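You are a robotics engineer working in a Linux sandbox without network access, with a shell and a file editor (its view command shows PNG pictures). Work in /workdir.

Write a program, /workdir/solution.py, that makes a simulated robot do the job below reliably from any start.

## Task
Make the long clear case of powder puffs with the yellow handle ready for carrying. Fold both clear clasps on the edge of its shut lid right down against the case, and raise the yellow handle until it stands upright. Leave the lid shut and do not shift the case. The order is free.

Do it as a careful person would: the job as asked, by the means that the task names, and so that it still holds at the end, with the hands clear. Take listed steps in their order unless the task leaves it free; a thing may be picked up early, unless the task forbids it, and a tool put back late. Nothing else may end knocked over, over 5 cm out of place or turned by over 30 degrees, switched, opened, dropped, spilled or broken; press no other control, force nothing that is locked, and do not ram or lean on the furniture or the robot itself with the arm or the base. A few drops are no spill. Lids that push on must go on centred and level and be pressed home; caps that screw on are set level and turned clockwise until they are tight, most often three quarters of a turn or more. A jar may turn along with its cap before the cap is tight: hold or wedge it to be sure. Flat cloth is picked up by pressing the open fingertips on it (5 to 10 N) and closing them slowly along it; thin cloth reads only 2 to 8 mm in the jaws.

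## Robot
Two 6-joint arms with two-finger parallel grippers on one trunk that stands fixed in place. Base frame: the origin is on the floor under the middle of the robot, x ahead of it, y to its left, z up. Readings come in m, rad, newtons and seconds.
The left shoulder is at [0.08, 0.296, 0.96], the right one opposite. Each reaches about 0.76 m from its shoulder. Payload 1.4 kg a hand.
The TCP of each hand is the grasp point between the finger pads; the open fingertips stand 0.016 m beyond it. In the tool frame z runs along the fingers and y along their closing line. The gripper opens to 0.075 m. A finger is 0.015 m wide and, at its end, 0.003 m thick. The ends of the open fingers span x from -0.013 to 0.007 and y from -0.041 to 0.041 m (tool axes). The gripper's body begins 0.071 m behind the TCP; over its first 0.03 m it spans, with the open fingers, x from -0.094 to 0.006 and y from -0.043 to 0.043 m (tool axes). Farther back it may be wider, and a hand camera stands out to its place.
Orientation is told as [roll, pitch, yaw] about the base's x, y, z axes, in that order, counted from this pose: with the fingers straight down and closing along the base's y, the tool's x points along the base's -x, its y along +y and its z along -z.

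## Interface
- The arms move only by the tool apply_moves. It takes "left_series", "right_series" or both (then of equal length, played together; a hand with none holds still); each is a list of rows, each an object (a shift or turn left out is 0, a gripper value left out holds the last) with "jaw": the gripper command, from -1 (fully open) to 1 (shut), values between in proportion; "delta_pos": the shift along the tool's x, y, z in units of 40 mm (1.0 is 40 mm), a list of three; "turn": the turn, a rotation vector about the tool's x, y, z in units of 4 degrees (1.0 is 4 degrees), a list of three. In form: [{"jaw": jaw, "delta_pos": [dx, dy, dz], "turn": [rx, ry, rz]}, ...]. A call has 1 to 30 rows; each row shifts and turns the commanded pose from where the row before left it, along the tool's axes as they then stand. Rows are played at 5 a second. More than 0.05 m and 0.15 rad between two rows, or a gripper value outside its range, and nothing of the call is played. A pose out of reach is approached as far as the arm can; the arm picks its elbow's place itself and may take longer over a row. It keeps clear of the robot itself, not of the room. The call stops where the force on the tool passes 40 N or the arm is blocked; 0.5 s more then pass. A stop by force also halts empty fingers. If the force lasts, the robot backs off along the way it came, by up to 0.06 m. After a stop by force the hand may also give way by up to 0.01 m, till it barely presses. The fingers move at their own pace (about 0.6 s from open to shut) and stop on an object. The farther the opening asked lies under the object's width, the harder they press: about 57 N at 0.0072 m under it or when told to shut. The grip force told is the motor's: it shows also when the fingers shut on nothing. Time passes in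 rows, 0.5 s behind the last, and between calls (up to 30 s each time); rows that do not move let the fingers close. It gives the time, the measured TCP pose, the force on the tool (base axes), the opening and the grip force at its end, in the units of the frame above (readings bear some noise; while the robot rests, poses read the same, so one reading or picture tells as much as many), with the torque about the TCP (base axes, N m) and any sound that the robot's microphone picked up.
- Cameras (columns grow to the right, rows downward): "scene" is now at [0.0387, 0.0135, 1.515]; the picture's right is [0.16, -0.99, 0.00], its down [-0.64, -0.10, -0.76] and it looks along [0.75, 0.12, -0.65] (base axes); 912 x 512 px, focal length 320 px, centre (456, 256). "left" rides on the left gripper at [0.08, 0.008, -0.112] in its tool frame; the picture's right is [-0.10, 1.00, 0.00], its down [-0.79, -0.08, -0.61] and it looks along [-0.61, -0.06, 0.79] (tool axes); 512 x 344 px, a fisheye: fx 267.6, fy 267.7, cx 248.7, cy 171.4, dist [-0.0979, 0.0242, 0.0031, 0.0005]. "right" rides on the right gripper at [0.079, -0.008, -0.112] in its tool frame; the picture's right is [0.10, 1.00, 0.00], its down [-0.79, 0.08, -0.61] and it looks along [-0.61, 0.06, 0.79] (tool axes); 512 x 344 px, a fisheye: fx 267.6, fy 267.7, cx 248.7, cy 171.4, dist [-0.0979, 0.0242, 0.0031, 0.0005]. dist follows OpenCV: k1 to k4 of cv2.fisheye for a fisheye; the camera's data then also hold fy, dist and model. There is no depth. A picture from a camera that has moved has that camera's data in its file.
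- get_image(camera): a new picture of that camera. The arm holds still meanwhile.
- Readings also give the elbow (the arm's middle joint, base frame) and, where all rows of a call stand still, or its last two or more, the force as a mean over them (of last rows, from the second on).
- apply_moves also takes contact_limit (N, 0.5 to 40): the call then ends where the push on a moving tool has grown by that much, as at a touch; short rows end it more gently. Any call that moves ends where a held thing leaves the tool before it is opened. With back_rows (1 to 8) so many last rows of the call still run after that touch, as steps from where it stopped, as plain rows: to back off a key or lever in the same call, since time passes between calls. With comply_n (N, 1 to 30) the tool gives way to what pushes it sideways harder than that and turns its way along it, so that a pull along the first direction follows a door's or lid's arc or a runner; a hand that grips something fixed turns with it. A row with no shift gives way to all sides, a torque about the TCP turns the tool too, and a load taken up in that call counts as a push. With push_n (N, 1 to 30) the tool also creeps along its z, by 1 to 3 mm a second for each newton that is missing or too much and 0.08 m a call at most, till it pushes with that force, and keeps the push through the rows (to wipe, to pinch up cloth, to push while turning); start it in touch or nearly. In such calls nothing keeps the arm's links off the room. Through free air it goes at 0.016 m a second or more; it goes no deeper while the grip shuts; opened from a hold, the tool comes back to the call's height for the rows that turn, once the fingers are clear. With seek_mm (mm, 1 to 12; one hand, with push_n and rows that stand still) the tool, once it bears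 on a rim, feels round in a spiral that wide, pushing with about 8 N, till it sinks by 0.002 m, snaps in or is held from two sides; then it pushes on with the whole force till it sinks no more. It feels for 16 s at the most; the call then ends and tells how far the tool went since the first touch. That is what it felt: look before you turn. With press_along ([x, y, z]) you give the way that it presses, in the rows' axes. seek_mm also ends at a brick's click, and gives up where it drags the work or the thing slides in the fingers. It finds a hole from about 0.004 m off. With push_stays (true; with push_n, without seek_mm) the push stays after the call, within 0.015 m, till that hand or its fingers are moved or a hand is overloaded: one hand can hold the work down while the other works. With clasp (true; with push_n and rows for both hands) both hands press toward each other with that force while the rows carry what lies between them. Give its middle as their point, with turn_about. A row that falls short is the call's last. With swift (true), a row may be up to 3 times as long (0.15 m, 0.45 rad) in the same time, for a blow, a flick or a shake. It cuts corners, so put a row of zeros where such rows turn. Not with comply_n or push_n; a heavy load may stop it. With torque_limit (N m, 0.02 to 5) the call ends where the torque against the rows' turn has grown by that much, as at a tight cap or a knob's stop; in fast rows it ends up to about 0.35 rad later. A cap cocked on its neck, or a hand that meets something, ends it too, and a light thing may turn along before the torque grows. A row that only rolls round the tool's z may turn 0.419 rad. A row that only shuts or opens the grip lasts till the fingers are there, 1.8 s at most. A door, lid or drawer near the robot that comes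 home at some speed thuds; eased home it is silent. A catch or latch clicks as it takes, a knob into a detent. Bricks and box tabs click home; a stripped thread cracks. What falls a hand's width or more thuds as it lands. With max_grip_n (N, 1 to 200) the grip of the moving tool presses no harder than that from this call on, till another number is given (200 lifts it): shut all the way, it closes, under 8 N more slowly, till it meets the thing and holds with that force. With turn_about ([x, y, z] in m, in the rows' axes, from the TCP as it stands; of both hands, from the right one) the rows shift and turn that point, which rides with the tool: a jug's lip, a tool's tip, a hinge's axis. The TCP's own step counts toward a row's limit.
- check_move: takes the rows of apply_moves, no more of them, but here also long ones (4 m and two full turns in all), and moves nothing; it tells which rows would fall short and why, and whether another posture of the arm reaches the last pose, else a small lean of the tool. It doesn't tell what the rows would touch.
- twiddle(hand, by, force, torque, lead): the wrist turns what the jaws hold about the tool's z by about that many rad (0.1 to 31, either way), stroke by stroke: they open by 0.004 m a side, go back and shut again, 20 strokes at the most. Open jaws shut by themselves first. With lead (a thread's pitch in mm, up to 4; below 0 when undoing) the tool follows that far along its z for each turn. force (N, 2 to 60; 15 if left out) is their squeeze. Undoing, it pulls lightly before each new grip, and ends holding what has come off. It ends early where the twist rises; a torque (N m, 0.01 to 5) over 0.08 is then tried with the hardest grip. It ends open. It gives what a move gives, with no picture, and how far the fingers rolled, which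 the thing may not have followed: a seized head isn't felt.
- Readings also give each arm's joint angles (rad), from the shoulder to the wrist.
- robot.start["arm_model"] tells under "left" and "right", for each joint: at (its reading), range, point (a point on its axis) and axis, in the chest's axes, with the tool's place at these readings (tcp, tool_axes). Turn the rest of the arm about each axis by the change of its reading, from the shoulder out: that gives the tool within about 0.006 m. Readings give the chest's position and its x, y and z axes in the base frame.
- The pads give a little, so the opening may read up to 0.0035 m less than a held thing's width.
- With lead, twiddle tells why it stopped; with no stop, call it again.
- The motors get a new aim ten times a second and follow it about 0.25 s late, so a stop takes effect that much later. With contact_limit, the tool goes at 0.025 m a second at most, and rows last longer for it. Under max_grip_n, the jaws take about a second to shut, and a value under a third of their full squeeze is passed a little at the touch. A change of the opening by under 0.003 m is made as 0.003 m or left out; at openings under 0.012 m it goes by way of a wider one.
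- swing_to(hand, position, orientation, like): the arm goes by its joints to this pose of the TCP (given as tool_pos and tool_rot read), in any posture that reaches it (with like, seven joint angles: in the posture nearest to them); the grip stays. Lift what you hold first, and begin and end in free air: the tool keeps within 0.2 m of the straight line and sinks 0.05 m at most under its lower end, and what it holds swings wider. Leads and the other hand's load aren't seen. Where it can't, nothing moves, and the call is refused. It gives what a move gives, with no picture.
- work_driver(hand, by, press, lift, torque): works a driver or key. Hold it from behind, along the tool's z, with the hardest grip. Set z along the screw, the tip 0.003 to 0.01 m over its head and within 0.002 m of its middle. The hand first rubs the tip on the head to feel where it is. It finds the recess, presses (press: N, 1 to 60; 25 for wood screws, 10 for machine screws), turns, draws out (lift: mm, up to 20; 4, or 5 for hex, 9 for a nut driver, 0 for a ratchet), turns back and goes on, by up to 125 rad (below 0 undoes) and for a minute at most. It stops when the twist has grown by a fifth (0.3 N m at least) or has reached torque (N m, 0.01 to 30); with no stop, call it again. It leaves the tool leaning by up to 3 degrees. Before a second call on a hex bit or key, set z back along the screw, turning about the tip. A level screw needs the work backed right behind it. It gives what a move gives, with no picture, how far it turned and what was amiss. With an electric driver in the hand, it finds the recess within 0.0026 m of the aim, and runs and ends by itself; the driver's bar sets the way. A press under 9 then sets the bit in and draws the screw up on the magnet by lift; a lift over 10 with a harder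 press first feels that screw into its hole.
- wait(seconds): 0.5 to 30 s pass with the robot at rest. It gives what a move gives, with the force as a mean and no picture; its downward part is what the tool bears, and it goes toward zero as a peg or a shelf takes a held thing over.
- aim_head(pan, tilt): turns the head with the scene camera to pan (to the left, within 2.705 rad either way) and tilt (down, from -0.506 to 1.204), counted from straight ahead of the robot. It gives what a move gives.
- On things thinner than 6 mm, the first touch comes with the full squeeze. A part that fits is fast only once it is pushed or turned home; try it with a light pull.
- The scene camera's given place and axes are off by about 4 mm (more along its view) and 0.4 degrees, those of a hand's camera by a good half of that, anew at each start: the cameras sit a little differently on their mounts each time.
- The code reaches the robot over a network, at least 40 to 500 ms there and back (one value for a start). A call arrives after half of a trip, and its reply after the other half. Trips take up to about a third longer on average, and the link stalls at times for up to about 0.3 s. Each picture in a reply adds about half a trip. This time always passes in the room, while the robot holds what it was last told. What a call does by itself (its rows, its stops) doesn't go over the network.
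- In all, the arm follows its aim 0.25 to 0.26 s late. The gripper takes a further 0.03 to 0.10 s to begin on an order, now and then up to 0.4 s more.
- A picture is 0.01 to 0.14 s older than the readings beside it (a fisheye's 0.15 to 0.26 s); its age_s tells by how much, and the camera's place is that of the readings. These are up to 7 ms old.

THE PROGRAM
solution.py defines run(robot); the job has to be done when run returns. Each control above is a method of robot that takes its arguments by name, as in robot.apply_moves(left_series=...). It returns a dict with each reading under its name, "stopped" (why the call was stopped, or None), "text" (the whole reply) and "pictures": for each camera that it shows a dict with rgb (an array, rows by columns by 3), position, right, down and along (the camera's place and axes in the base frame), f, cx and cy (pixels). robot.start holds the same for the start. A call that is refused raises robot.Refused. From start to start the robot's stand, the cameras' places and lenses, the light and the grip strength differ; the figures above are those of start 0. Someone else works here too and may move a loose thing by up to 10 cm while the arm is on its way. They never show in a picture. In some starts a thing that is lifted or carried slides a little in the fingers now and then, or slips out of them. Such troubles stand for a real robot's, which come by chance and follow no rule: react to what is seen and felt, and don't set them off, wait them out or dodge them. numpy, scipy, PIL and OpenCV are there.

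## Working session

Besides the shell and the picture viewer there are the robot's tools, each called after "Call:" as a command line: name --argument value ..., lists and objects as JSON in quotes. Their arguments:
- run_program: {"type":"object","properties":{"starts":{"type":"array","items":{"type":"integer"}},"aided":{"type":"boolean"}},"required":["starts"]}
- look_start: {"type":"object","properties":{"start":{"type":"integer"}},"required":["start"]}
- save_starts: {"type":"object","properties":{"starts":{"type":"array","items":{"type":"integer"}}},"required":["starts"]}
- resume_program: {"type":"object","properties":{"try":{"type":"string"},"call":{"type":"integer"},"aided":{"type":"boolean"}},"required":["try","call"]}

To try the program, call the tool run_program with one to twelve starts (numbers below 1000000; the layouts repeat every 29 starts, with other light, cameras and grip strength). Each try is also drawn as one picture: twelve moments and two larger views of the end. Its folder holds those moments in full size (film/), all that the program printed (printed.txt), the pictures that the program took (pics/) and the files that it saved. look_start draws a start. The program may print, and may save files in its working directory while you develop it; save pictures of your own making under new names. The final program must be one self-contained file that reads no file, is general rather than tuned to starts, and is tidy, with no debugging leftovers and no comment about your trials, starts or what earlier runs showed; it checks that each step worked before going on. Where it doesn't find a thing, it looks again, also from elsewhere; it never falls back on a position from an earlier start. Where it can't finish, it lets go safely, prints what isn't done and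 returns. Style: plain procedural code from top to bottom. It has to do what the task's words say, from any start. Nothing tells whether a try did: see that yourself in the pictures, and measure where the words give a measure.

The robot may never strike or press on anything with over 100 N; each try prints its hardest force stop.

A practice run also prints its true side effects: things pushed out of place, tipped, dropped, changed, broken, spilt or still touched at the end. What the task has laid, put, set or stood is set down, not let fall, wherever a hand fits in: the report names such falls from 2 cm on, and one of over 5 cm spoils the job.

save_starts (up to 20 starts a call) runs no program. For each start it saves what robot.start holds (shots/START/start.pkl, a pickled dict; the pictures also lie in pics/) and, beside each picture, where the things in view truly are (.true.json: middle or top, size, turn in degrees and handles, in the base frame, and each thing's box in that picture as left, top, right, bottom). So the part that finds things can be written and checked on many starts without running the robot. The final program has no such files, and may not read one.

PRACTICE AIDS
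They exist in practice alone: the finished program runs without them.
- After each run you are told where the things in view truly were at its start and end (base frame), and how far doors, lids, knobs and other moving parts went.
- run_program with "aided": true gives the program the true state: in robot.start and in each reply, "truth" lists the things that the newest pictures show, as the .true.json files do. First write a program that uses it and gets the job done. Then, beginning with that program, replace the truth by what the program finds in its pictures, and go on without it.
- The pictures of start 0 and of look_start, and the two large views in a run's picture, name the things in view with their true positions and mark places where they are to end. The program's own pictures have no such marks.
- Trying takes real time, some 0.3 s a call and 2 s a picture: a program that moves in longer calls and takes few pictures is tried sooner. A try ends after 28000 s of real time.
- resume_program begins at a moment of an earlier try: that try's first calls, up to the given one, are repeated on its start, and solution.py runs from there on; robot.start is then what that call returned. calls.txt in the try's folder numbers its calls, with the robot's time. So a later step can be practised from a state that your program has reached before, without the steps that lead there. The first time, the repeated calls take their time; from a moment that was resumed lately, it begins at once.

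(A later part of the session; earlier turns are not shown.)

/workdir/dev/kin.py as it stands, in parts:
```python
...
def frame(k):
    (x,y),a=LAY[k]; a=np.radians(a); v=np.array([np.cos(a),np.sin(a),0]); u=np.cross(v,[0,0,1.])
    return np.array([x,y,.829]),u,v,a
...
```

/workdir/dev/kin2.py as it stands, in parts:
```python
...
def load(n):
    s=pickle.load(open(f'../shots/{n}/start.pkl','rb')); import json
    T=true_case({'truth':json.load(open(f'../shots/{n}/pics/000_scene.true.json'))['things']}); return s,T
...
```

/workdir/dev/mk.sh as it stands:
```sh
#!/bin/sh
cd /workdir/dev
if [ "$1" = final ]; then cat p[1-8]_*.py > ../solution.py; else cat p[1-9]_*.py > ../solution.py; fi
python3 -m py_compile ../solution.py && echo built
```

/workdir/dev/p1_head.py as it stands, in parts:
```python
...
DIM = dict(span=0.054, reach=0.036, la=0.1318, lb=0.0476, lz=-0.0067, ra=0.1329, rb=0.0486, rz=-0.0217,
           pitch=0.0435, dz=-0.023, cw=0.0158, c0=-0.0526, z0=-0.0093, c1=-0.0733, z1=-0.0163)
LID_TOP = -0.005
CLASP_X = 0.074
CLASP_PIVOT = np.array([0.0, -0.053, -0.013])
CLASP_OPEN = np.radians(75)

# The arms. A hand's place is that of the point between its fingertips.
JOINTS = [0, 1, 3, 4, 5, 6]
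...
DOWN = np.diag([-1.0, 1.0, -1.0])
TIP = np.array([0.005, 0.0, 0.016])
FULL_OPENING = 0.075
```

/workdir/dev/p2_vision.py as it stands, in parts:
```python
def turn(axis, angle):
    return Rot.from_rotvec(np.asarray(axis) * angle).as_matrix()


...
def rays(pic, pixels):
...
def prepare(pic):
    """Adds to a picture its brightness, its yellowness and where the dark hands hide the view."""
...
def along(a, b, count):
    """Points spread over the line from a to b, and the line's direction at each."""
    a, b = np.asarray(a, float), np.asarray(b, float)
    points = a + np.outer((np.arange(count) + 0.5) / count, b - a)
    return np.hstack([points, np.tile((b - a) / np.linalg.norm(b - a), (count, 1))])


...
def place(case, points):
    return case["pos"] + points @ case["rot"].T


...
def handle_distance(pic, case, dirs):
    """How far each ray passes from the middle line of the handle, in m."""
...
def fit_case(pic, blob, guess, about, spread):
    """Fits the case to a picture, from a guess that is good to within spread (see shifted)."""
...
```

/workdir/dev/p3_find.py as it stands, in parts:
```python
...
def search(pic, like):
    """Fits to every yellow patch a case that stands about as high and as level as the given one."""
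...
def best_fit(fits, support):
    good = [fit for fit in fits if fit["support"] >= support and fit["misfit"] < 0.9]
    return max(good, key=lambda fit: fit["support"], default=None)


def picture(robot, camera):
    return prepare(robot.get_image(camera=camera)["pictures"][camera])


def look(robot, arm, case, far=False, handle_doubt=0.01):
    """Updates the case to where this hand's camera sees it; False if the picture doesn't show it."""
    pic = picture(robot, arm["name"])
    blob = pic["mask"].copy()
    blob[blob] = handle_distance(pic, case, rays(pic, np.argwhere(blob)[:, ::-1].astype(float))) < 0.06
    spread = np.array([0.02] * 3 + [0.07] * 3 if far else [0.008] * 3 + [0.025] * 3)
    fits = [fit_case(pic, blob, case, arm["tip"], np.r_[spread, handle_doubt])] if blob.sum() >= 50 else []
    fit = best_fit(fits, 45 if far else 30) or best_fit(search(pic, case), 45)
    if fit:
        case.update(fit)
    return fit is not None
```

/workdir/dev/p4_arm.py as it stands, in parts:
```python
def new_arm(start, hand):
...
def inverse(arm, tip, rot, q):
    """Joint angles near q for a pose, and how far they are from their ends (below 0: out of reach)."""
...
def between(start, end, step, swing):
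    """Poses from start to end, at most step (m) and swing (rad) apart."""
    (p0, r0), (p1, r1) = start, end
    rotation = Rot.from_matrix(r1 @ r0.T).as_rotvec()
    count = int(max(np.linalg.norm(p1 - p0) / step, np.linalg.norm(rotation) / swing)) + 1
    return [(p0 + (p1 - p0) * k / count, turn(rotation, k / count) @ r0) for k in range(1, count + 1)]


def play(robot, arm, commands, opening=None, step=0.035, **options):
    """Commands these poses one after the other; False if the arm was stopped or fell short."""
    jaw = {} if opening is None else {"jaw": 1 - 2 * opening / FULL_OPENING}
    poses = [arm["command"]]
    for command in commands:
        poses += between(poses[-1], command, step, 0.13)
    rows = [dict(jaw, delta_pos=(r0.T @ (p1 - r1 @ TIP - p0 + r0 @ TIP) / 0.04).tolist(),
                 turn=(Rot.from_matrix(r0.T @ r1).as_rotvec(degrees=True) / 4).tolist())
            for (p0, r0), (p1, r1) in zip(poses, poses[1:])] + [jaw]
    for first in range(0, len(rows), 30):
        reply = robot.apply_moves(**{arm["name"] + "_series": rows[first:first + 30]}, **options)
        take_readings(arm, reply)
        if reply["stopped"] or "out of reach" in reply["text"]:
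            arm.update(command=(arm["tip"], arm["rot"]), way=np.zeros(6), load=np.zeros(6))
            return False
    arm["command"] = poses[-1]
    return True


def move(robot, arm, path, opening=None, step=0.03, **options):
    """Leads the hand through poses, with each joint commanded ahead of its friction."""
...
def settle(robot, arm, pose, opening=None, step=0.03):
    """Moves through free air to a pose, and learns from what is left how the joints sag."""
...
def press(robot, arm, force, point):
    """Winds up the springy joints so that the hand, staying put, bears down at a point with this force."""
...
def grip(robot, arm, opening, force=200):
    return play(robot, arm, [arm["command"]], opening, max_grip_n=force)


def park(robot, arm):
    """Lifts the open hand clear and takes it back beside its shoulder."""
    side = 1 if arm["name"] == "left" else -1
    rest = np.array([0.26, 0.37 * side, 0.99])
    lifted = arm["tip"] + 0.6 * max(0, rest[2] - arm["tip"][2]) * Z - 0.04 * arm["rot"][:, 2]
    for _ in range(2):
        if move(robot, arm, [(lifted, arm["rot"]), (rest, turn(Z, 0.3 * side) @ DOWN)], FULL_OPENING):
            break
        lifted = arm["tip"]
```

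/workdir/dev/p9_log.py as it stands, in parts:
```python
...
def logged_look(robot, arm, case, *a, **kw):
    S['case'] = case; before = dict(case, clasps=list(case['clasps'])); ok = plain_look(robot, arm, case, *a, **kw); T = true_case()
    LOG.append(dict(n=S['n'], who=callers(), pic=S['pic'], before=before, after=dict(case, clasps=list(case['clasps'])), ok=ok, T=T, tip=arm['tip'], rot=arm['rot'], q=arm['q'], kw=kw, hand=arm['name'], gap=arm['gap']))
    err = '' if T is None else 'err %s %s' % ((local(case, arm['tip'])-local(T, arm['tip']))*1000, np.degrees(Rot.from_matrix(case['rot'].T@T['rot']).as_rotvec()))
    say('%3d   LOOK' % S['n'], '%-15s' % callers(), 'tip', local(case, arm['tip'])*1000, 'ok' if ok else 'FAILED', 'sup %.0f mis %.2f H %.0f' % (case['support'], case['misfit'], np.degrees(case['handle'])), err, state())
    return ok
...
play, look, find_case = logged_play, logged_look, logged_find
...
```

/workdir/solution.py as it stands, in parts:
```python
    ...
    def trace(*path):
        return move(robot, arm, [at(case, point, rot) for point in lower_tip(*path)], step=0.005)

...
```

```bash
cd /workdir/dev && cp p5_job.py old_p5_job.txt && python3 - <<'E'
s=open('p3_find.py').read()
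old=s[s.index("def look("):]
new='''def look(robot, arm, case, far=False, handles=()):
    """Updates the case to where this hand's camera sees it; False if the picture doesn't show it.

    With handles, the handle's angle is measured too, starting from each of these angles.
    """
    pic = picture(robot, arm["name"])
    dirs = rays(pic, np.argwhere(pic["mask"])[:, ::-1].astype(float))
    spread = np.r_[[0.02] * 3 + [0.07] * 3 if far else [0.008] * 3 + [0.025] * 3, 0.5 if handles else 0.01]
    blob = pic["mask"].copy()
    blob[pic["mask"]] = handle_distance(pic, case, dirs) < 0.07
    guesses = [dict(case, handle=angle) for angle in handles or [case["handle"]]]
    fits = [fit_case(pic, blob, guess, arm["tip"], spread) for guess in guesses if blob.sum() >= 50]
    fit = best_fit(fits, 45 if far else 28) or best_fit([f for guess in guesses for f in search(pic, guess)], 45)
    if fit:
        case.update(fit)
    return fit is not None
'''
open('p3_find.py','w').write(s.replace(old,new))
s=open('p4_arm.py').read()
s=s.replace('''{"jaw": 1 - 2 * opening / FULL_OPENING}''','''{"jaw": max(-1, 1 - 2 * opening / FULL_OPENING)}''')
open('p4_arm.py','w').write(s)
E
cat > p5_job.py <<'E'


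def facing(yaw, tilt):
    """Hand axes in the case's frame: yaw 0 faces the clasps, tilt counts from straight down (degrees)."""
    return turn(Z, np.radians(yaw + 90)) @ turn(Y, -np.radians(tilt)) @ DOWN


def at(case, point, rot):
    """A pose given in the case's frame, in the base frame."""
    return place(case, np.asarray(point, float)), case["rot"] @ rot


def local(case, point):
    return (point - case["pos"]) @ case["rot"]


def ease(arm, poses):
    """The least room in any joint at these poses and a little farther out, up to a comfortable amount."""
    farther = [(tip + 0.05 * (tip - arm["point"][0]), rot) for tip, rot in poses]
    return min(0.25, *(inverse(arm, tip, rot, arm["at"])[1] for tip, rot in poses + farther))


def find_case(robot, arms, like, pictures):
    """Searches the given pictures for the case, then looks around with the hands out of the way."""
    case = best_fit([fit for pic in pictures for fit in search(pic, like)], 50)
    if case:
        return case
    for arm in arms:
        park(robot, arm)
    for pan, tilt in ((0, 0.9), (-0.7, 0.9), (0.7, 0.9), (0, 0.6)):
        robot.aim_head(pan=pan, tilt=tilt)
        case = best_fit([fit for name in ("scene", "left", "right") for fit in search(picture(robot, name), like)], 45)
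        if case:
            return case
    return None


def survey(robot, arms, arm, case, yaw, handles=()):
    """Brings a hand near the case, with the other one out of the way, and finds the case in its camera."""
    for other in arms:
        if other is not arm:
            park(robot, other)
    point = 0.08 * Z - 0.1 * turn(Z, np.radians(yaw)) @ Y
    for tilt in (40, 30, 45, 40):
        move(robot, arm, [at(case, point, facing(yaw, tilt))], FULL_OPENING)
        if not look(robot, arm, case, True, handles):
            park(robot, arm)
            case.update(find_case(robot, arms, case, [picture(robot, "scene")]) or {})
        elif np.linalg.norm(local(case, arm["tip"]) - point) < 0.05:
            return True
    return False


def hover(robot, arm, case, points, rot, opening, handles=()):
    """Closes in on the last of these points, with a new look at each; False if the case isn't as expected."""
    for point, slack in zip(points, [0.03] * (len(points) - 1) + [0.01]):
        if not (settle(robot, arm, at(case, point, rot), opening) and look(robot, arm, case, handles=handles)):
            return False
        if np.linalg.norm(local(case, arm["tip"]) - point) > slack:
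            return False
    return True


def clasp_posture(arms, case, side):
    """The arm and the hand's axes for a clasp: fingers closing across the case, the rear one higher."""
    choices = [(arm, facing(0, 32) @ turn(Z, roll * np.pi / 2) @ turn(Y, -np.radians(lean)))
               for roll in (1, -1) for arm in arms[::-roll] for lean in (0, 10, -10, 20, -20, 30)]
    return max(choices, key=lambda c: ease(c[0], [at(case, [side * CLASP_X, -0.035, z], c[1]) for z in (-0.025, 0.045)]))


def squeeze_clasp(robot, arm, case, upward, force, squeezes):
    """Presses the upper fingertip on the lid, squeezes the clasp home with the lower one and lets go."""
    upper, clicks = arm["tip"] + arm["rot"] @ upward * PINCH / 2, arm["clicks"]
    going = local(case, upper)[2] < LID_TOP + 0.005 and press(robot, arm, force, upper)
    for squeeze in squeezes:
        if going and arm["clicks"] == clicks and arm["gap"] > 0.058:
            going = grip(robot, arm, 0.05, squeeze)
    if going:
        # The clasp's lip swings down as it closes. The hand follows it, or the case would rock.
        tip, axes = arm["command"]
        swing = turn(case["rot"][:, 0], np.radians(3))
        goal = tip + (axes * PINCH - swing @ axes * (arm["gap"] + 0.002)) @ upward / 2, swing @ axes
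        play(robot, arm, between(arm["command"], goal, 0.01, 0.01))
        # Fingers that spring open under the full press would drag the case along.
        if grip(robot, arm, 0.05, 12) and press(robot, arm, 6, upper):
            grip(robot, arm, arm["gap"] + 0.002)
    press(robot, arm, 0, upper)
    grip(robot, arm, PINCH)
    return going


def shut_clasp(robot, arms, case, side, seen_by):
    """Folds a clasp down and squeezes it until it clicks; returns the arm that did it, or None."""
    efforts = [(22, (20, 32, 44)), (26, (20, 32, 44, 200)), (28, (20, 44, 200))]
    for _ in range(6):
        arm, rot = clasp_posture(arms, case, side)
        upward = Y * np.sign(rot[2, 1])

        def lower_tip(*path):
            x = side * (CLASP_X + 0.002) + 0.0065 * rot[0, 0]
            return [np.array([x, y, z]) + rot @ upward * PINCH / 2 for y, z in path]

        ready = seen_by is arm or survey(robot, arms, arm, case, 0)
        seen_by, clicks = None, arm["clicks"]
        if not (ready and hover(robot, arm, case, lower_tip((-0.072, 0.03), (-0.068, 0.006)), rot, PINCH)):
            continue
        fold = lower_tip((-0.068, -0.01), (-0.067, -0.019), (-0.0645, -0.025), (-0.0615, -0.029))
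        round_lip = lower_tip((-0.067, -0.022), (-0.076, -0.022), (-0.066, -0.04), (-0.065, -0.046))
        case["clasps"][side > 0] = CLASP_CATCH
        if all(move(robot, arm, [at(case, point, rot) for point in path], step=0.005) for path in (fold, round_lip)):
            squeeze_clasp(robot, arm, case, upward, *efforts.pop(0))
        away = [local(case, arm["tip"]) + [0, -0.012, 0.016], *lower_tip((-0.078, 0.02))]
        move(robot, arm, [at(case, point, rot) for point in away], step=0.01)
        if arm["clicks"] > clicks:
            case["clasps"][side > 0] = 0.0
            return arm
        if not efforts:
            break
    return None


def handle_posture(arms, case):
    """The arm, the yaw and the hand's axes for the handle: from one end of the case, closing across the bar."""
    def poses(rot):
        return [at(case, s @ Y * DIM["reach"] + z * Z, s @ rot) for s in (np.eye(3), turn(X, LIFT)) for z in (0, 0.03)]

    choices = [(arm, yaw, facing(yaw, tilt)) for tilt in (38, 45, 30, 20) for yaw in (-90, 90) for arm in arms]
    return max(choices, key=lambda c: ease(c[0], poses(c[2])))


def lift_handle(robot, arm, case, rot):
    """Pinches the handle's bar and turns the hand with it, well up; False if it didn't get that far."""
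    bar = np.array([0, DIM["reach"], LID_TOP])
    begin, end = turn(X, case["handle"]), turn(X, LIFT)
    # The hand's pose reads differently once it has turned, so look at the case from there first.
    if not hover(robot, arm, case, [end @ bar + 0.02 * Z, end @ bar + 0.005 * Z], end @ rot, 0.03):
        return False
    turned = dict(case)
    if not hover(robot, arm, case, [begin @ bar + 0.035 * Z, begin @ (bar + 0.016 * Z)], begin @ rot, 0.028):
        return False
    done = (move(robot, arm, [at(case, begin @ (bar - 0.004 * Z), begin @ rot)], step=0.005)
            and grip(robot, arm, 0.007, 20) and 0.008 < arm["gap"] < 0.015)
    if done:
        tip, axes, path = local(case, arm["tip"]), case["rot"].T @ arm["rot"], []
        for share in np.linspace(0, 1, 9)[1:]:
            swing = turn(X, share * (LIFT - case["handle"]))
            (p0, r0), (p1, r1) = (at(seen, swing @ tip, swing @ axes) for seen in (case, turned))
            path.append((p0 + share * (p1 - p0), turn(Rot.from_matrix(r1 @ r0.T).as_rotvec(), share) @ r0))
        done = move(robot, arm, path, step=0.008)
        case["handle"] = LIFT
    grip(robot, arm, 0.03)
    move(robot, arm, [(arm["tip"] - 0.012 * arm["rot"][:, 2] + 0.008 * Z, arm["rot"])], step=0.01)
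    return done


def push_handle(robot, arm, case, rot, beyond):
    """Pushes the raised handle to its stop with the rear fingertip."""
    y, z = 0.042 * np.cos(case["handle"]) + 0.008, 0.042 * np.sin(case["handle"]) - 0.012
    path = [[0, y, min(z, 0.026)], [0, min(y, 0.018), 0.028], [0, 0.003 - beyond, 0.03]]
    move(robot, arm, [at(case, point - Y * PUSH / 2, rot) for point in path], PUSH, step=0.004)
    move(robot, arm, [at(case, [0, -0.01, 0.03], rot)], step=0.008)


def raise_handle(robot, arms, case):
    """Lifts the handle and pushes it on until it is seen to stand upright."""
    handles, seen, beyond = (), False, 0.005
    for _ in range(8):
        if not seen:
            arm, yaw, rot = handle_posture(arms, case)
            if not survey(robot, arms, arm, case, yaw, handles):
                continue
        handles = tuple(np.radians([0, 30, 60, 90]))
        if case["handle"] < np.radians(42):
            if not lift_handle(robot, arm, case, rot):
                seen = False
                continue
        elif seen:
            push_handle(robot, arm, case, rot, beyond)
            beyond = min(beyond + 0.003, 0.011)
        seen = hover(robot, arm, case, [np.array([0, 0.01, 0.055])], rot, PUSH, handles)
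        if seen and case["handle"] > np.radians(86):
            return True
    return False


def run(robot):
    arms = [new_arm(robot.start, hand) for hand in ("left", "right")]
    undone = ["shut the left clasp", "shut the right clasp", "raise the handle"]
    like = dict(pos=0.8 * Z, rot=np.eye(3), handle=0.0, clasps=[CLASP_OPEN, CLASP_OPEN])
    try:
        case = find_case(robot, arms, like, [prepare(pic) for pic in robot.start["pictures"].values()])
        if case is None:
            print("The case with the yellow handle is nowhere to be seen.")
        else:
            # The clasps come first: they keep the lid shut while the handle is pulled.
            arm = None
            for side, name in ((-1, "left"), (1, "right")):
                arm = shut_clasp(robot, arms, case, side, arm)
                if arm:
                    undone.remove(f"shut the {name} clasp")
            if raise_handle(robot, arms, case):
                undone.remove("raise the handle")
    except robot.Refused as refusal:
        print("The robot refused a call:", refusal)
    for arm in arms:
        park(robot, arm)
    print("Not done: " + ", ".join(undone) if undone else "Both clasps clicked shut and the handle stands upright.")
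E
python3 - <<'E'
s=open('/workdir/dev/p1_head.py').read()
s=s.replace("CLASP_OPEN = np.radians(75)\n","CLASP_OPEN = np.radians(75)\nCLASP_CATCH = np.radians(11)  # where a folded clasp meets its catch\n")
s=s.replace("FULL_OPENING = 0.075\n","""FULL_OPENING = 0.075
PINCH = 0.068  # the opening that spans a clasp and the lid
PUSH = 0.06  # the opening while one finger pushes the handle
LIFT = np.radians(55)  # how far the handle is lifted in the grip
""")
open('/workdir/dev/p1_head.py','w').write(s)
s=open('/workdir/dev/p4_arm.py').read()
old=s[s.index("def park("):]
new='''def park(robot, arm):
    """Lifts the open hand clear and takes it back beside its shoulder."""
    side = 1 if arm["name"] == "left" else -1
    rest = np.array([0.26, 0.37 * side, 0.99])
    for _ in range(2):
        if np.linalg.norm(arm["tip"] - rest) > 0.03:
            lifted = arm["tip"] + 0.6 * max(0, rest[2] - arm["tip"][2]) * Z - 0.04 * arm["rot"][:, 2]
            move(robot, arm, [(lifted, arm["rot"]), (rest, turn(Z, 0.3 * side) @ DOWN)], FULL_OPENING)
'''
open('/workdir/dev/p4_arm.py','w').write(s.replace(old,new))
s=open('/workdir/dev/p9_log.py').read()
s=s.replace("kw=kw, hand","kw=kw, a=a, hand")
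open('/workdir/dev/p9_log.py','w').write(s)
E
./mk.sh && python3 - <<'E'
import sys; sys.path.insert(0,'/workdir/dev')
from lk import *
lay=dict(A=(.552,.127,45,0),B=(.516,.021,45,1),C=(.552,.057,45,2),D=(.481,.057,45,22),E=(.38,-.4,0,5))
for k,(x,y,a,n) in lay.items():
    st=pickle.load(open('/workdir/shots/%d/start.pkl'%n,'rb')); arms=[new_arm(st,h) for h in ('left','right')]
    case=dict(pos=np.array([x,y,.829]),rot=turn(Z,np.radians(a-90)))
    for side in (-1,1):
        arm,rot=clasp_posture(arms,case,side); print(k,side,arm['name'],rot[:,0].round(2),rot[:,1].round(2),end=' | ')
    arm,yaw,rot=handle_posture(arms,case); print(arm['name'],yaw,np.degrees(np.arccos(-rot[2,2])).round())
E
```

```text
built
A -1 right [-1.  0. -0.] [-0.   0.8  0.5] | A 1 right [-0.9  0.2 -0.3] [-0.   0.8  0.5] | left -90 38.0
B -1 right [-1.  0. -0.] [-0.   0.8  0.5] | B 1 right [-1.  0. -0.] [-0.   0.8  0.5] | left -90 38.0
C -1 right [-1.  0. -0.] [-0.   0.8  0.5] | C 1 right [-1.  0. -0.] [-0.   0.8  0.5] | left -90 38.0
D -1 right [-1.  0. -0.] [-0.   0.8  0.5] | D 1 right [-1.  0. -0.] [-0.   0.8  0.5] | left -90 38.0
E -1 right [-1.  0. -0.] [-0.   0.8  0.5] | E 1 right [-1.  0. -0.] [-0.   0.8  0.5] | right -90 20.0
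```

```bash
cd /workdir/dev && sed -i 's/tip + 0.05 \* (tip - arm\["point"\]\[0\])/tip + 0.03 * (tip - arm["point"][0])/' p5_job.py && ./mk.sh && cat > sm.py <<'E'
import sys, glob, re
for run in sys.argv[1:]:
  for f in sorted(glob.glob('/workdir/runs/%s*/trace.txt' % run), key=lambda f: (f.split('/')[-2][:3], int(f.split('/')[-2].split('start')[1]))):
    L = open(f).read().split('\n'); out = []; prev = None
    for l in L:
        if 'LOOK' in l:
            m = re.search(r'(ok|FAILED) sup (\d+)', l); out.append(('' if m.group(1) == 'ok' else 'X') + m.group(2) + ('/H' + re.search(r'mis \S+ H (\S+)', l).group(1) if 'raise_h' in l.split('tip')[0].split('<')[0] else ''))
        elif 'click' in l: out.append('click@G%s%s' % (re.search(r' G(\d+)', l).group(1), '(swing)' if ' squeeze<' in l else ''))
        elif 'Traceback' in l: out.append('CRASH')
        elif re.search(r'L -?\d+ \S', l) or ('| case' not in l and re.search(r'G\d+ +\S', l)): out.append('[' + re.sub(r'.*(L -?\d+|G\d+) ', '', l)[:60] + ']')
    sh = [float(re.search(r'case \[ *(\S+) +(\S+)', l).group(2)) for l in L if '| case' in l]
    last = [l for l in L if '| case' in l]
    print(f.split('/')[-2], ' '.join(out), '|', re.sub(' +', ' ', last[-1].split('|')[1][:70]) if last else '', 'max %.1f' % max(sh) if sh else '')
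E
```

```text
built
```

Call:
run_program --starts '[5,6,22,7,8]' --aided true

```text
start 5: the program ran to its end; ended at 125 s after 132 calls; force stops 0; side effects: puff case was pushed out of place; puffa was pushed out of place; puffb was pushed out of place; puffc was pushed out of place; puffd was pushed out of place; puffa was pushed out of place; picture: runs/021_start5/film.png
truly, at the start (base frame, m): left clasp middle [0.317, -0.326, 0.817], turned to 74.8 degrees (shut 0.0, open 100.0); right clasp middle [0.317, -0.474, 0.817], turned to 74.8 degrees (shut 0.0, open 100.0); carry handle middle [0.409, -0.4, 0.829], turned to -0.0 degrees (shut 0.0, open 90.0); puff case lid middle [0.38, -0.4, 0.822], turned to -0.0 degrees (shut 0.0, open 184.0); powder puff middle [0.372, -0.35, 0.777]; powder puff middle [0.377, -0.341, 0.78]; powder puff middle [0.371, -0.325, 0.777]; powder puff middle [0.372, -0.371, 0.777]; powder puff middle [0.377, -0.308, 0.78]; powder puff middle [0.376, -0.333, 0.776]; powder puff middle [0.38, -0.363, 0.778]; powder puff middle [0.372, -0.291, 0.778]; powder puff middle [0.377, -0.299, 0.779]; powder puff middle [0.374, -0.394, 0.777]; powder puff middle [0.382, -0.386, 0.779]; stained powder puff middle [0.372, -0.279, 0.779]
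truly, at the end (base frame, m): left clasp middle [0.225, -0.354, 0.808], turned to 11.2 degrees (shut 0.0, open 100.0); right clasp middle [0.289, -0.488, 0.816], turned to 74.4 degrees (shut 0.0, open 100.0); carry handle middle [0.308, -0.394, 0.858], turned to 96.4 degrees (shut 0.0, open 90.0); puff case lid middle [0.311, -0.393, 0.822], turned to -0.0 degrees (shut 0.0, open 184.0); powder puff middle [0.28, -0.342, 0.78]; powder puff middle [0.289, -0.371, 0.777]; powder puff middle [0.279, -0.353, 0.777]; powder puff middle [0.304, -0.381, 0.779]; powder puff middle [0.293, -0.36, 0.778]; powder puff middle [0.302, -0.391, 0.777]; powder puff middle [0.268, -0.33, 0.777]; powder puff middle [0.276, -0.336, 0.776]; powder puff middle [0.265, -0.313, 0.78]; powder puff middle [0.315, -0.414, 0.778]; powder puff middle [0.26, -0.305, 0.779]; powder puff middle [0.309, -0.406, 0.775]
truly, parts that move: left clasp turns from 0 (shut) to 100 (open) degrees: 74.8 at the start, 11.2 to 74.8 on the way, 11.2 at the end; right clasp turns from 0 (shut) to 100 (open) degrees: 74.8 at the start, 74.4 to 74.8 on the way, 74.4 at the end; carry handle turns from 0 (shut) to 90 (open) degrees: -0 at the start, -0 to 96.4 on the way, 96.4 at the end; puff case lid turns from 0 (shut) to 184 (open) degrees: -0 at the start, -0 to 0.3 on the way, -0 at the end
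Not done: shut the left clasp, shut the right clasp

start 6: the program ran to its end; ended at 202 s after 98 calls; force stops 0; side effects: none; picture: runs/021_start6/film.png
truly, at the start (base frame, m): left clasp middle [0.455, 0.135, 0.817], turned to 74.8 degrees (shut 0.0, open 100.0); carry handle middle [0.572, 0.148, 0.829], turned to -0.0 degrees (shut 0.0, open 90.0); stained powder puff middle [0.46, 0.207, 0.779]; powder puff middle [0.468, 0.199, 0.778]; powder puff middle [0.478, 0.196, 0.779]; powder puff middle [0.484, 0.191, 0.78]; powder puff middle [0.492, 0.175, 0.777]; powder puff middle [0.508, 0.167, 0.78]; powder puff middle [0.51, 0.157, 0.777]; puff case lid middle [0.552, 0.127, 0.822], turned to -0.0 degrees (shut 0.0, open 184.0); powder puff middle [0.525, 0.154, 0.778]; powder puff middle [0.525, 0.142, 0.777]; powder puff middle [0.543, 0.139, 0.779]; powder puff middle [0.543, 0.127, 0.777]; puff case middle [0.55, 0.125, 0.779], turned -45.0 degrees; powder puff middle [0.554, 0.115, 0.775]
truly, at the end (base frame, m): left clasp middle [0.467, 0.14, 0.807], turned to -0.0 degrees (shut 0.0, open 100.0); right clasp middle [0.573, 0.036, 0.807], turned to -0.0 degrees (shut 0.0, open 100.0); carry handle middle [0.556, 0.124, 0.858], turned to 101.5 degrees (shut 0.0, open 90.0); stained powder puff middle [0.467, 0.207, 0.779]; powder puff middle [0.476, 0.198, 0.778]; powder puff middle [0.485, 0.196, 0.779]; powder puff middle [0.491, 0.191, 0.78]; powder compact lid middle [0.243, 0.685, 0.799], turned to 110.0 degrees (shut 0.0, open 125.0); powder compact middle [0.198, 0.651, 0.756], turned -53.0 degrees; powder puff middle [0.5, 0.175, 0.777]; powder puff middle [0.509, 0.172, 0.776]; powder puff middle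 [0.515, 0.167, 0.78]; powder puff middle [0.518, 0.157, 0.777]; powder puff middle [0.533, 0.155, 0.778]; powder puff middle [0.533, 0.143, 0.777]; puff case lid middle [0.56, 0.128, 0.822], turned to -0.0 degrees (shut 0.0, open 184.0)
truly, parts that move: left clasp turns from 0 (shut) to 100 (open) degrees: 74.8 at the start, -0 to 74.8 on the way, -0 at the end; carry handle turns from 0 (shut) to 90 (open) degrees: -0 at the start, -0 to 101.5 on the way, 101.5 at the end; puff case lid turns from 0 (shut) to 184 (open) degrees: -0 at the start, -0 to 0.1 on the way, -0 at the end; powder compact lid turns from 0 (shut) to 125 (open) degrees: 110 at the start, 110 to 110 on the way, 110 at the end; right clasp turns from 0 (shut) to 100 (open) degrees: 74.8 at the start, -0 to 74.8 on the way, -0 at the end
Both clasps clicked shut and the handle stands upright.

start 22: the program ran to its end; ended at 301 s after 163 calls; force stops 0; side effects: none; picture: runs/021_start22/film.png
truly, at the start (base frame, m): left clasp middle [0.384, 0.065, 0.817], turned to 74.8 degrees (shut 0.0, open 100.0); carry handle middle [0.501, 0.077, 0.829], turned to -0.0 degrees (shut 0.0, open 90.0); stained powder puff middle [0.39, 0.136, 0.779]; powder puff middle [0.398, 0.128, 0.778]; powder puff middle [0.407, 0.125, 0.779]; powder puff middle [0.413, 0.12, 0.78]; powder puff middle [0.421, 0.104, 0.777]; powder puff middle [0.431, 0.101, 0.776]; powder puff middle [0.437, 0.096, 0.78]; puff case lid middle [0.481, 0.057, 0.822], turned to -0.0 degrees (shut 0.0, open 184.0); powder puff middle [0.44, 0.086, 0.777]; powder puff middle [0.455, 0.084, 0.778]; powder puff middle [0.455, 0.071, 0.777]; powder puff middle [0.473, 0.068, 0.779]; powder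 puff middle [0.473, 0.057, 0.777]; puff case middle [0.479, 0.055, 0.779], turned -45.0 degrees
truly, at the end (base frame, m): left clasp middle [0.392, 0.07, 0.808], turned to 11.2 degrees (shut 0.0, open 100.0); right clasp middle [0.492, -0.039, 0.817], turned to 79.9 degrees (shut 0.0, open 100.0); carry handle middle [0.486, 0.057, 0.858], turned to 90.0 degrees (shut 0.0, open 90.0); stained powder puff middle [0.394, 0.137, 0.779]; powder puff middle [0.403, 0.129, 0.778]; powder puff middle [0.412, 0.127, 0.779]; powder puff middle [0.418, 0.121, 0.78]; powder puff middle [0.426, 0.105, 0.777]; powder puff middle [0.436, 0.102, 0.776]; powder puff middle [0.442, 0.097, 0.78]; powder puff middle [0.444, 0.087, 0.777]; locking flap middle [0.658, 0.421, 0.893], turned to -0.0 degrees (shut 0.0, open 100.0); powder puff middle [0.459, 0.084, 0.778]; powder puff middle [0.459, 0.073, 0.777]; puff case lid middle [0.486, 0.057, 0.822], turned to -0.0 degrees (shut 0.0, open 184.0); powder puff middle [0.476, 0.068, 0.779]
truly, parts that move: left clasp turns from 0 (shut) to 100 (open) degrees: 74.8 at the start, 7.3 to 74.8 on the way, 11.2 at the end; carry handle turns from 0 (shut) to 90 (open) degrees: -0 at the start, -0 to 90 on the way, 90 at the end; puff case lid turns from 0 (shut) to 184 (open) degrees: -0 at the start, -0 to -0 on the way, -0 at the end; right clasp turns from 0 (shut) to 100 (open) degrees: 74.8 at the start, 71 to 80 on the way, 79.9 at the end; powder compact lid turns from 0 (shut) to 125 (open) degrees: 110 at the start, 110 to 110 on the way, 110 at the end; locking flap turns from 0 (shut) to 100 (open) degrees: -0 at the start, -0 to -0 on the way, -0 at the end
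Not done: shut the left clasp, shut the right clasp

start 7: the program ran to its end; ended at 144 s after 65 calls; force stops 0; side effects: none; picture: runs/021_start7/film.png
truly, at the start (base frame, m): left clasp middle [0.42, 0.029, 0.817], turned to 74.8 degrees (shut 0.0, open 100.0); carry handle middle [0.537, 0.042, 0.829], turned to -0.0 degrees (shut 0.0, open 90.0); stained powder puff middle [0.425, 0.101, 0.779]; powder puff middle [0.433, 0.093, 0.778]; powder puff middle [0.443, 0.09, 0.779]; powder puff middle [0.449, 0.085, 0.78]; powder puff middle [0.457, 0.068, 0.777]; powder puff middle [0.472, 0.061, 0.78]; powder puff middle [0.475, 0.051, 0.777]; puff case lid middle [0.516, 0.021, 0.822], turned to -0.0 degrees (shut 0.0, open 184.0); powder puff middle [0.49, 0.048, 0.778]; powder puff middle [0.49, 0.036, 0.777]; powder puff middle [0.508, 0.033, 0.779]; powder puff middle [0.508, 0.021, 0.777]; puff case middle [0.514, 0.019, 0.779], turned -45.0 degrees; powder puff middle [0.519, 0.009, 0.775]
truly, at the end (base frame, m): left clasp middle [0.429, 0.036, 0.807], turned to -0.0 degrees (shut 0.0, open 100.0); right clasp middle [0.536, -0.067, 0.807], turned to -0.0 degrees (shut 0.0, open 100.0); carry handle middle [0.52, 0.023, 0.858], turned to 95.9 degrees (shut 0.0, open 90.0); stained powder puff middle [0.429, 0.103, 0.779]; powder puff middle [0.437, 0.095, 0.778]; powder puff middle [0.447, 0.092, 0.779]; powder puff middle [0.453, 0.087, 0.78]; powder puff middle [0.461, 0.071, 0.777]; powder puff middle [0.471, 0.069, 0.776]; powder puff middle [0.477, 0.064, 0.78]; locking flap middle [0.693, 0.385, 0.893], turned to -0.0 degrees (shut 0.0, open 100.0); powder puff middle [0.48, 0.053, 0.777]
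truly, parts that move: left clasp turns from 0 (shut) to 100 (open) degrees: 74.8 at the start, -0 to 74.8 on the way, -0 at the end; carry handle turns from 0 (shut) to 90 (open) degrees: -0 at the start, -0 to 95.9 on the way, 95.9 at the end; puff case lid turns from 0 (shut) to 184 (open) degrees: -0 at the start, -0 to 0.1 on the way, -0 at the end; powder compact lid turns from 0 (shut) to 125 (open) degrees: 110 at the start, 110 to 110 on the way, 110 at the end; right clasp turns from 0 (shut) to 100 (open) degrees: 74.8 at the start, -0 to 74.8 on the way, -0 at the end; locking flap turns from 0 (shut) to 100 (open) degrees: -0 at the start, -0 to -0 on the way, -0 at the end
Both clasps clicked shut and the handle stands upright.

start 8: the program ran to its end; ended at 212 s after 109 calls; force stops 0; side effects: none; picture: runs/021_start8/film.png
truly, at the start (base frame, m): carry handle middle [0.572, 0.077, 0.829], turned to -0.0 degrees (shut 0.0, open 90.0); stained powder puff middle [0.46, 0.136, 0.779]; powder puff middle [0.469, 0.128, 0.778]; powder puff middle [0.478, 0.125, 0.779]; powder puff middle [0.484, 0.12, 0.78]; powder puff middle [0.492, 0.104, 0.777]; powder puff middle [0.508, 0.096, 0.78]; powder puff middle [0.51, 0.086, 0.777]; powder puff middle [0.525, 0.083, 0.778]; puff case lid middle [0.552, 0.057, 0.822], turned to -0.0 degrees (shut 0.0, open 184.0); powder puff middle [0.525, 0.071, 0.777]; powder puff middle [0.543, 0.068, 0.779]; powder puff middle [0.543, 0.056, 0.777]; puff case middle [0.55, 0.055, 0.779], turned -45.0 degrees; powder puff middle [0.554, 0.044, 0.775]; powder puff middle [0.562, 0.038, 0.778]
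truly, at the end (base frame, m): left clasp middle [0.476, 0.079, 0.807], turned to -0.0 degrees (shut 0.0, open 100.0); right clasp middle [0.585, -0.022, 0.808], turned to 11.2 degrees (shut 0.0, open 100.0); carry handle middle [0.567, 0.069, 0.858], turned to 95.3 degrees (shut 0.0, open 90.0); powder compact lid middle [0.243, 0.614, 0.799], turned to 110.0 degrees (shut 0.0, open 125.0); powder compact middle [0.198, 0.58, 0.756], turned -53.0 degrees; stained powder puff middle [0.477, 0.153, 0.779]; powder puff middle [0.481, 0.137, 0.778]; powder puff middle [0.49, 0.135, 0.779]; powder puff middle [0.502, 0.136, 0.78]; powder puff middle [0.506, 0.114, 0.777]; powder puff middle [0.515, 0.112, 0.776]; powder puff middle [0.522, 0.107, 0.78]; powder puff middle [0.525, 0.098, 0.777]
truly, parts that move: carry handle turns from 0 (shut) to 90 (open) degrees: -0 at the start, -0 to 95.3 on the way, 95.3 at the end; puff case lid turns from 0 (shut) to 184 (open) degrees: -0 at the start, -0 to -0 on the way, -0 at the end; powder compact lid turns from 0 (shut) to 125 (open) degrees: 110 at the start, 110 to 110 on the way, 110 at the end; left clasp turns from 0 (shut) to 100 (open) degrees: 74.8 at the start, -0 to 74.8 on the way, -0 at the end; right clasp turns from 0 (shut) to 100 (open) degrees: 74.8 at the start, 7.3 to 74.8 on the way, 11.2 at the end
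Not done: shut the right clasp
```

```bash
cd /workdir/dev && python3 sm.py 021
```

```text
021_start5 87 70 62 [right hand out of reach, approached as far as the arm can: r] [right hand out of reach, approached as far as the arm can: r] [right hand out of reach, approached as far as the arm can: r] 58 [right hand out of reach, approached as far as the arm can: r] 59 [right hand out of reach, approached as far as the arm can: r] 58 [right hand out of reach, approached as far as the arm can: r] 58 [right hand out of reach, approached as far as the arm can: r] 58 [right hand out of reach, approached as far as the arm can: r] 58 [right hand out of reach, approached as far as the arm can: r] 58 [right hand out of reach, approached as far as the arm can: r] 58 [right hand out of reach, approached as far as the arm can: r] 58 [right hand out of reach, approached as far as the arm can: r] 58 [right hand out of reach, approached as far as the arm can: r] 58 [right hand out of reach, approached as far as the arm can: r] 58 [right hand out of reach, approached as far as the arm can: r] 58 [right hand out of reach, approached as far as the arm can: r] 58 [right hand out of reach, approached as far as the arm can: r] 58 [right hand out of reach, approached as far as the arm can: r] 58 [right hand out of reach, approached as far as the arm can: r] 58 [right hand out of reach, approached as far as the arm can: r] 58 [right hand out of reach, approached as far as the arm can: r] 58 [right hand out of reach, approached as far as the arm can: r] 58 [right hand out of reach, approached as far as the arm can: r] 58 [right hand out of reach, approached as far as the arm can: r] 58 [right hand out of reach, approached as far as the arm can: r] 58 [right hand out of reach, approached as far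 as the arm can: r] 58 [right hand out of reach, approached as far as the arm can: r] 58 [right hand out of reach, approached as far as the arm can: r] 59 [right hand out of reach, approached as far as the arm can: r] 58 [right hand out of reach, approached as far as the arm can: r] 58 [right hand out of reach, approached as far as the arm can: r] 59 [right hand out of reach, approached as far as the arm can: r] 58 [right hand out of reach, approached as far as the arm can: r] 58 [right hand out of reach, approached as far as the arm can: r] 58 [right hand out of reach, approached as far as the arm can: r] 58 [right hand out of reach, approached as far as the arm can: r] 58 [right hand out of reach, approached as far as the arm can: r] 58 [right hand out of reach, approached as far as the arm can: r] 58 [right hand out of reach, approached as far as the arm can: r] 58 [right hand out of reach, approached as far as the arm can: r] 58 [right hand out of reach, approached as far as the arm can: r] 58 [right hand out of reach, approached as far as the arm can: r] 58 [right hand out of reach, approached as far as the arm can: r] 58 [right hand out of reach, approached as far as the arm can: r] 58 [right hand out of reach, approached as far as the arm can: r] 58 [right hand out of reach, approached as far as the arm can: r] 58 58 50 45 39 38 33/H56 36/H96 |  case [ -7. -69. 0.] 27.3 H 96 C [11.2 74.4] L -0 max 3.0
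021_start6 92 65 63 click@G37(swing) 44 41 click@G34(swing) X41 X79 X78 X79 X79 X80 X79 X80 X81 45 35 38 31 33 29/H54 28/H100 |  case [4.9 6.4 0. ] 0.8 H 102 C [-0. -0.] L -0 max 6.4
021_start7 79 74 59 click@G40(swing) 48 46 click@G2 X46 59 39 42 29 35 34/H54 33/H95 |  case [1.4 7.1 0. ] 1.2 H 96 C [-0. -0.] L -0 max 7.1
021_start8 86 76 63 click@G41(swing) 51 49 82 46 47 [stopped in row 2 (right hand): the arm was blocked (hand on ] [right hand out of reach, approached as far as the arm can: r] 77 87 50 75 50 74 49 75 50 45 41 44 32 34 34/H58 32/H58 33/H96 |  case [ 1.4 21.2 0. ] 2.8 H 95 C [-0. 11.2] L -0 max 21.9
021_start22 84 80 71 83 78 65 82 76 66 [stopped in row 21 (right hand): the arm was blocked (hand on] 85 50 49 84 50 49 84 50 48 84 51 48 79 41 42 79 41 41 X41 53 38 33 29 31 33/H57 33/H91 |  case [3.5 3.5 0. ] -0.8 H 90 C [11.2 79.9] L -0 max 3.5
```

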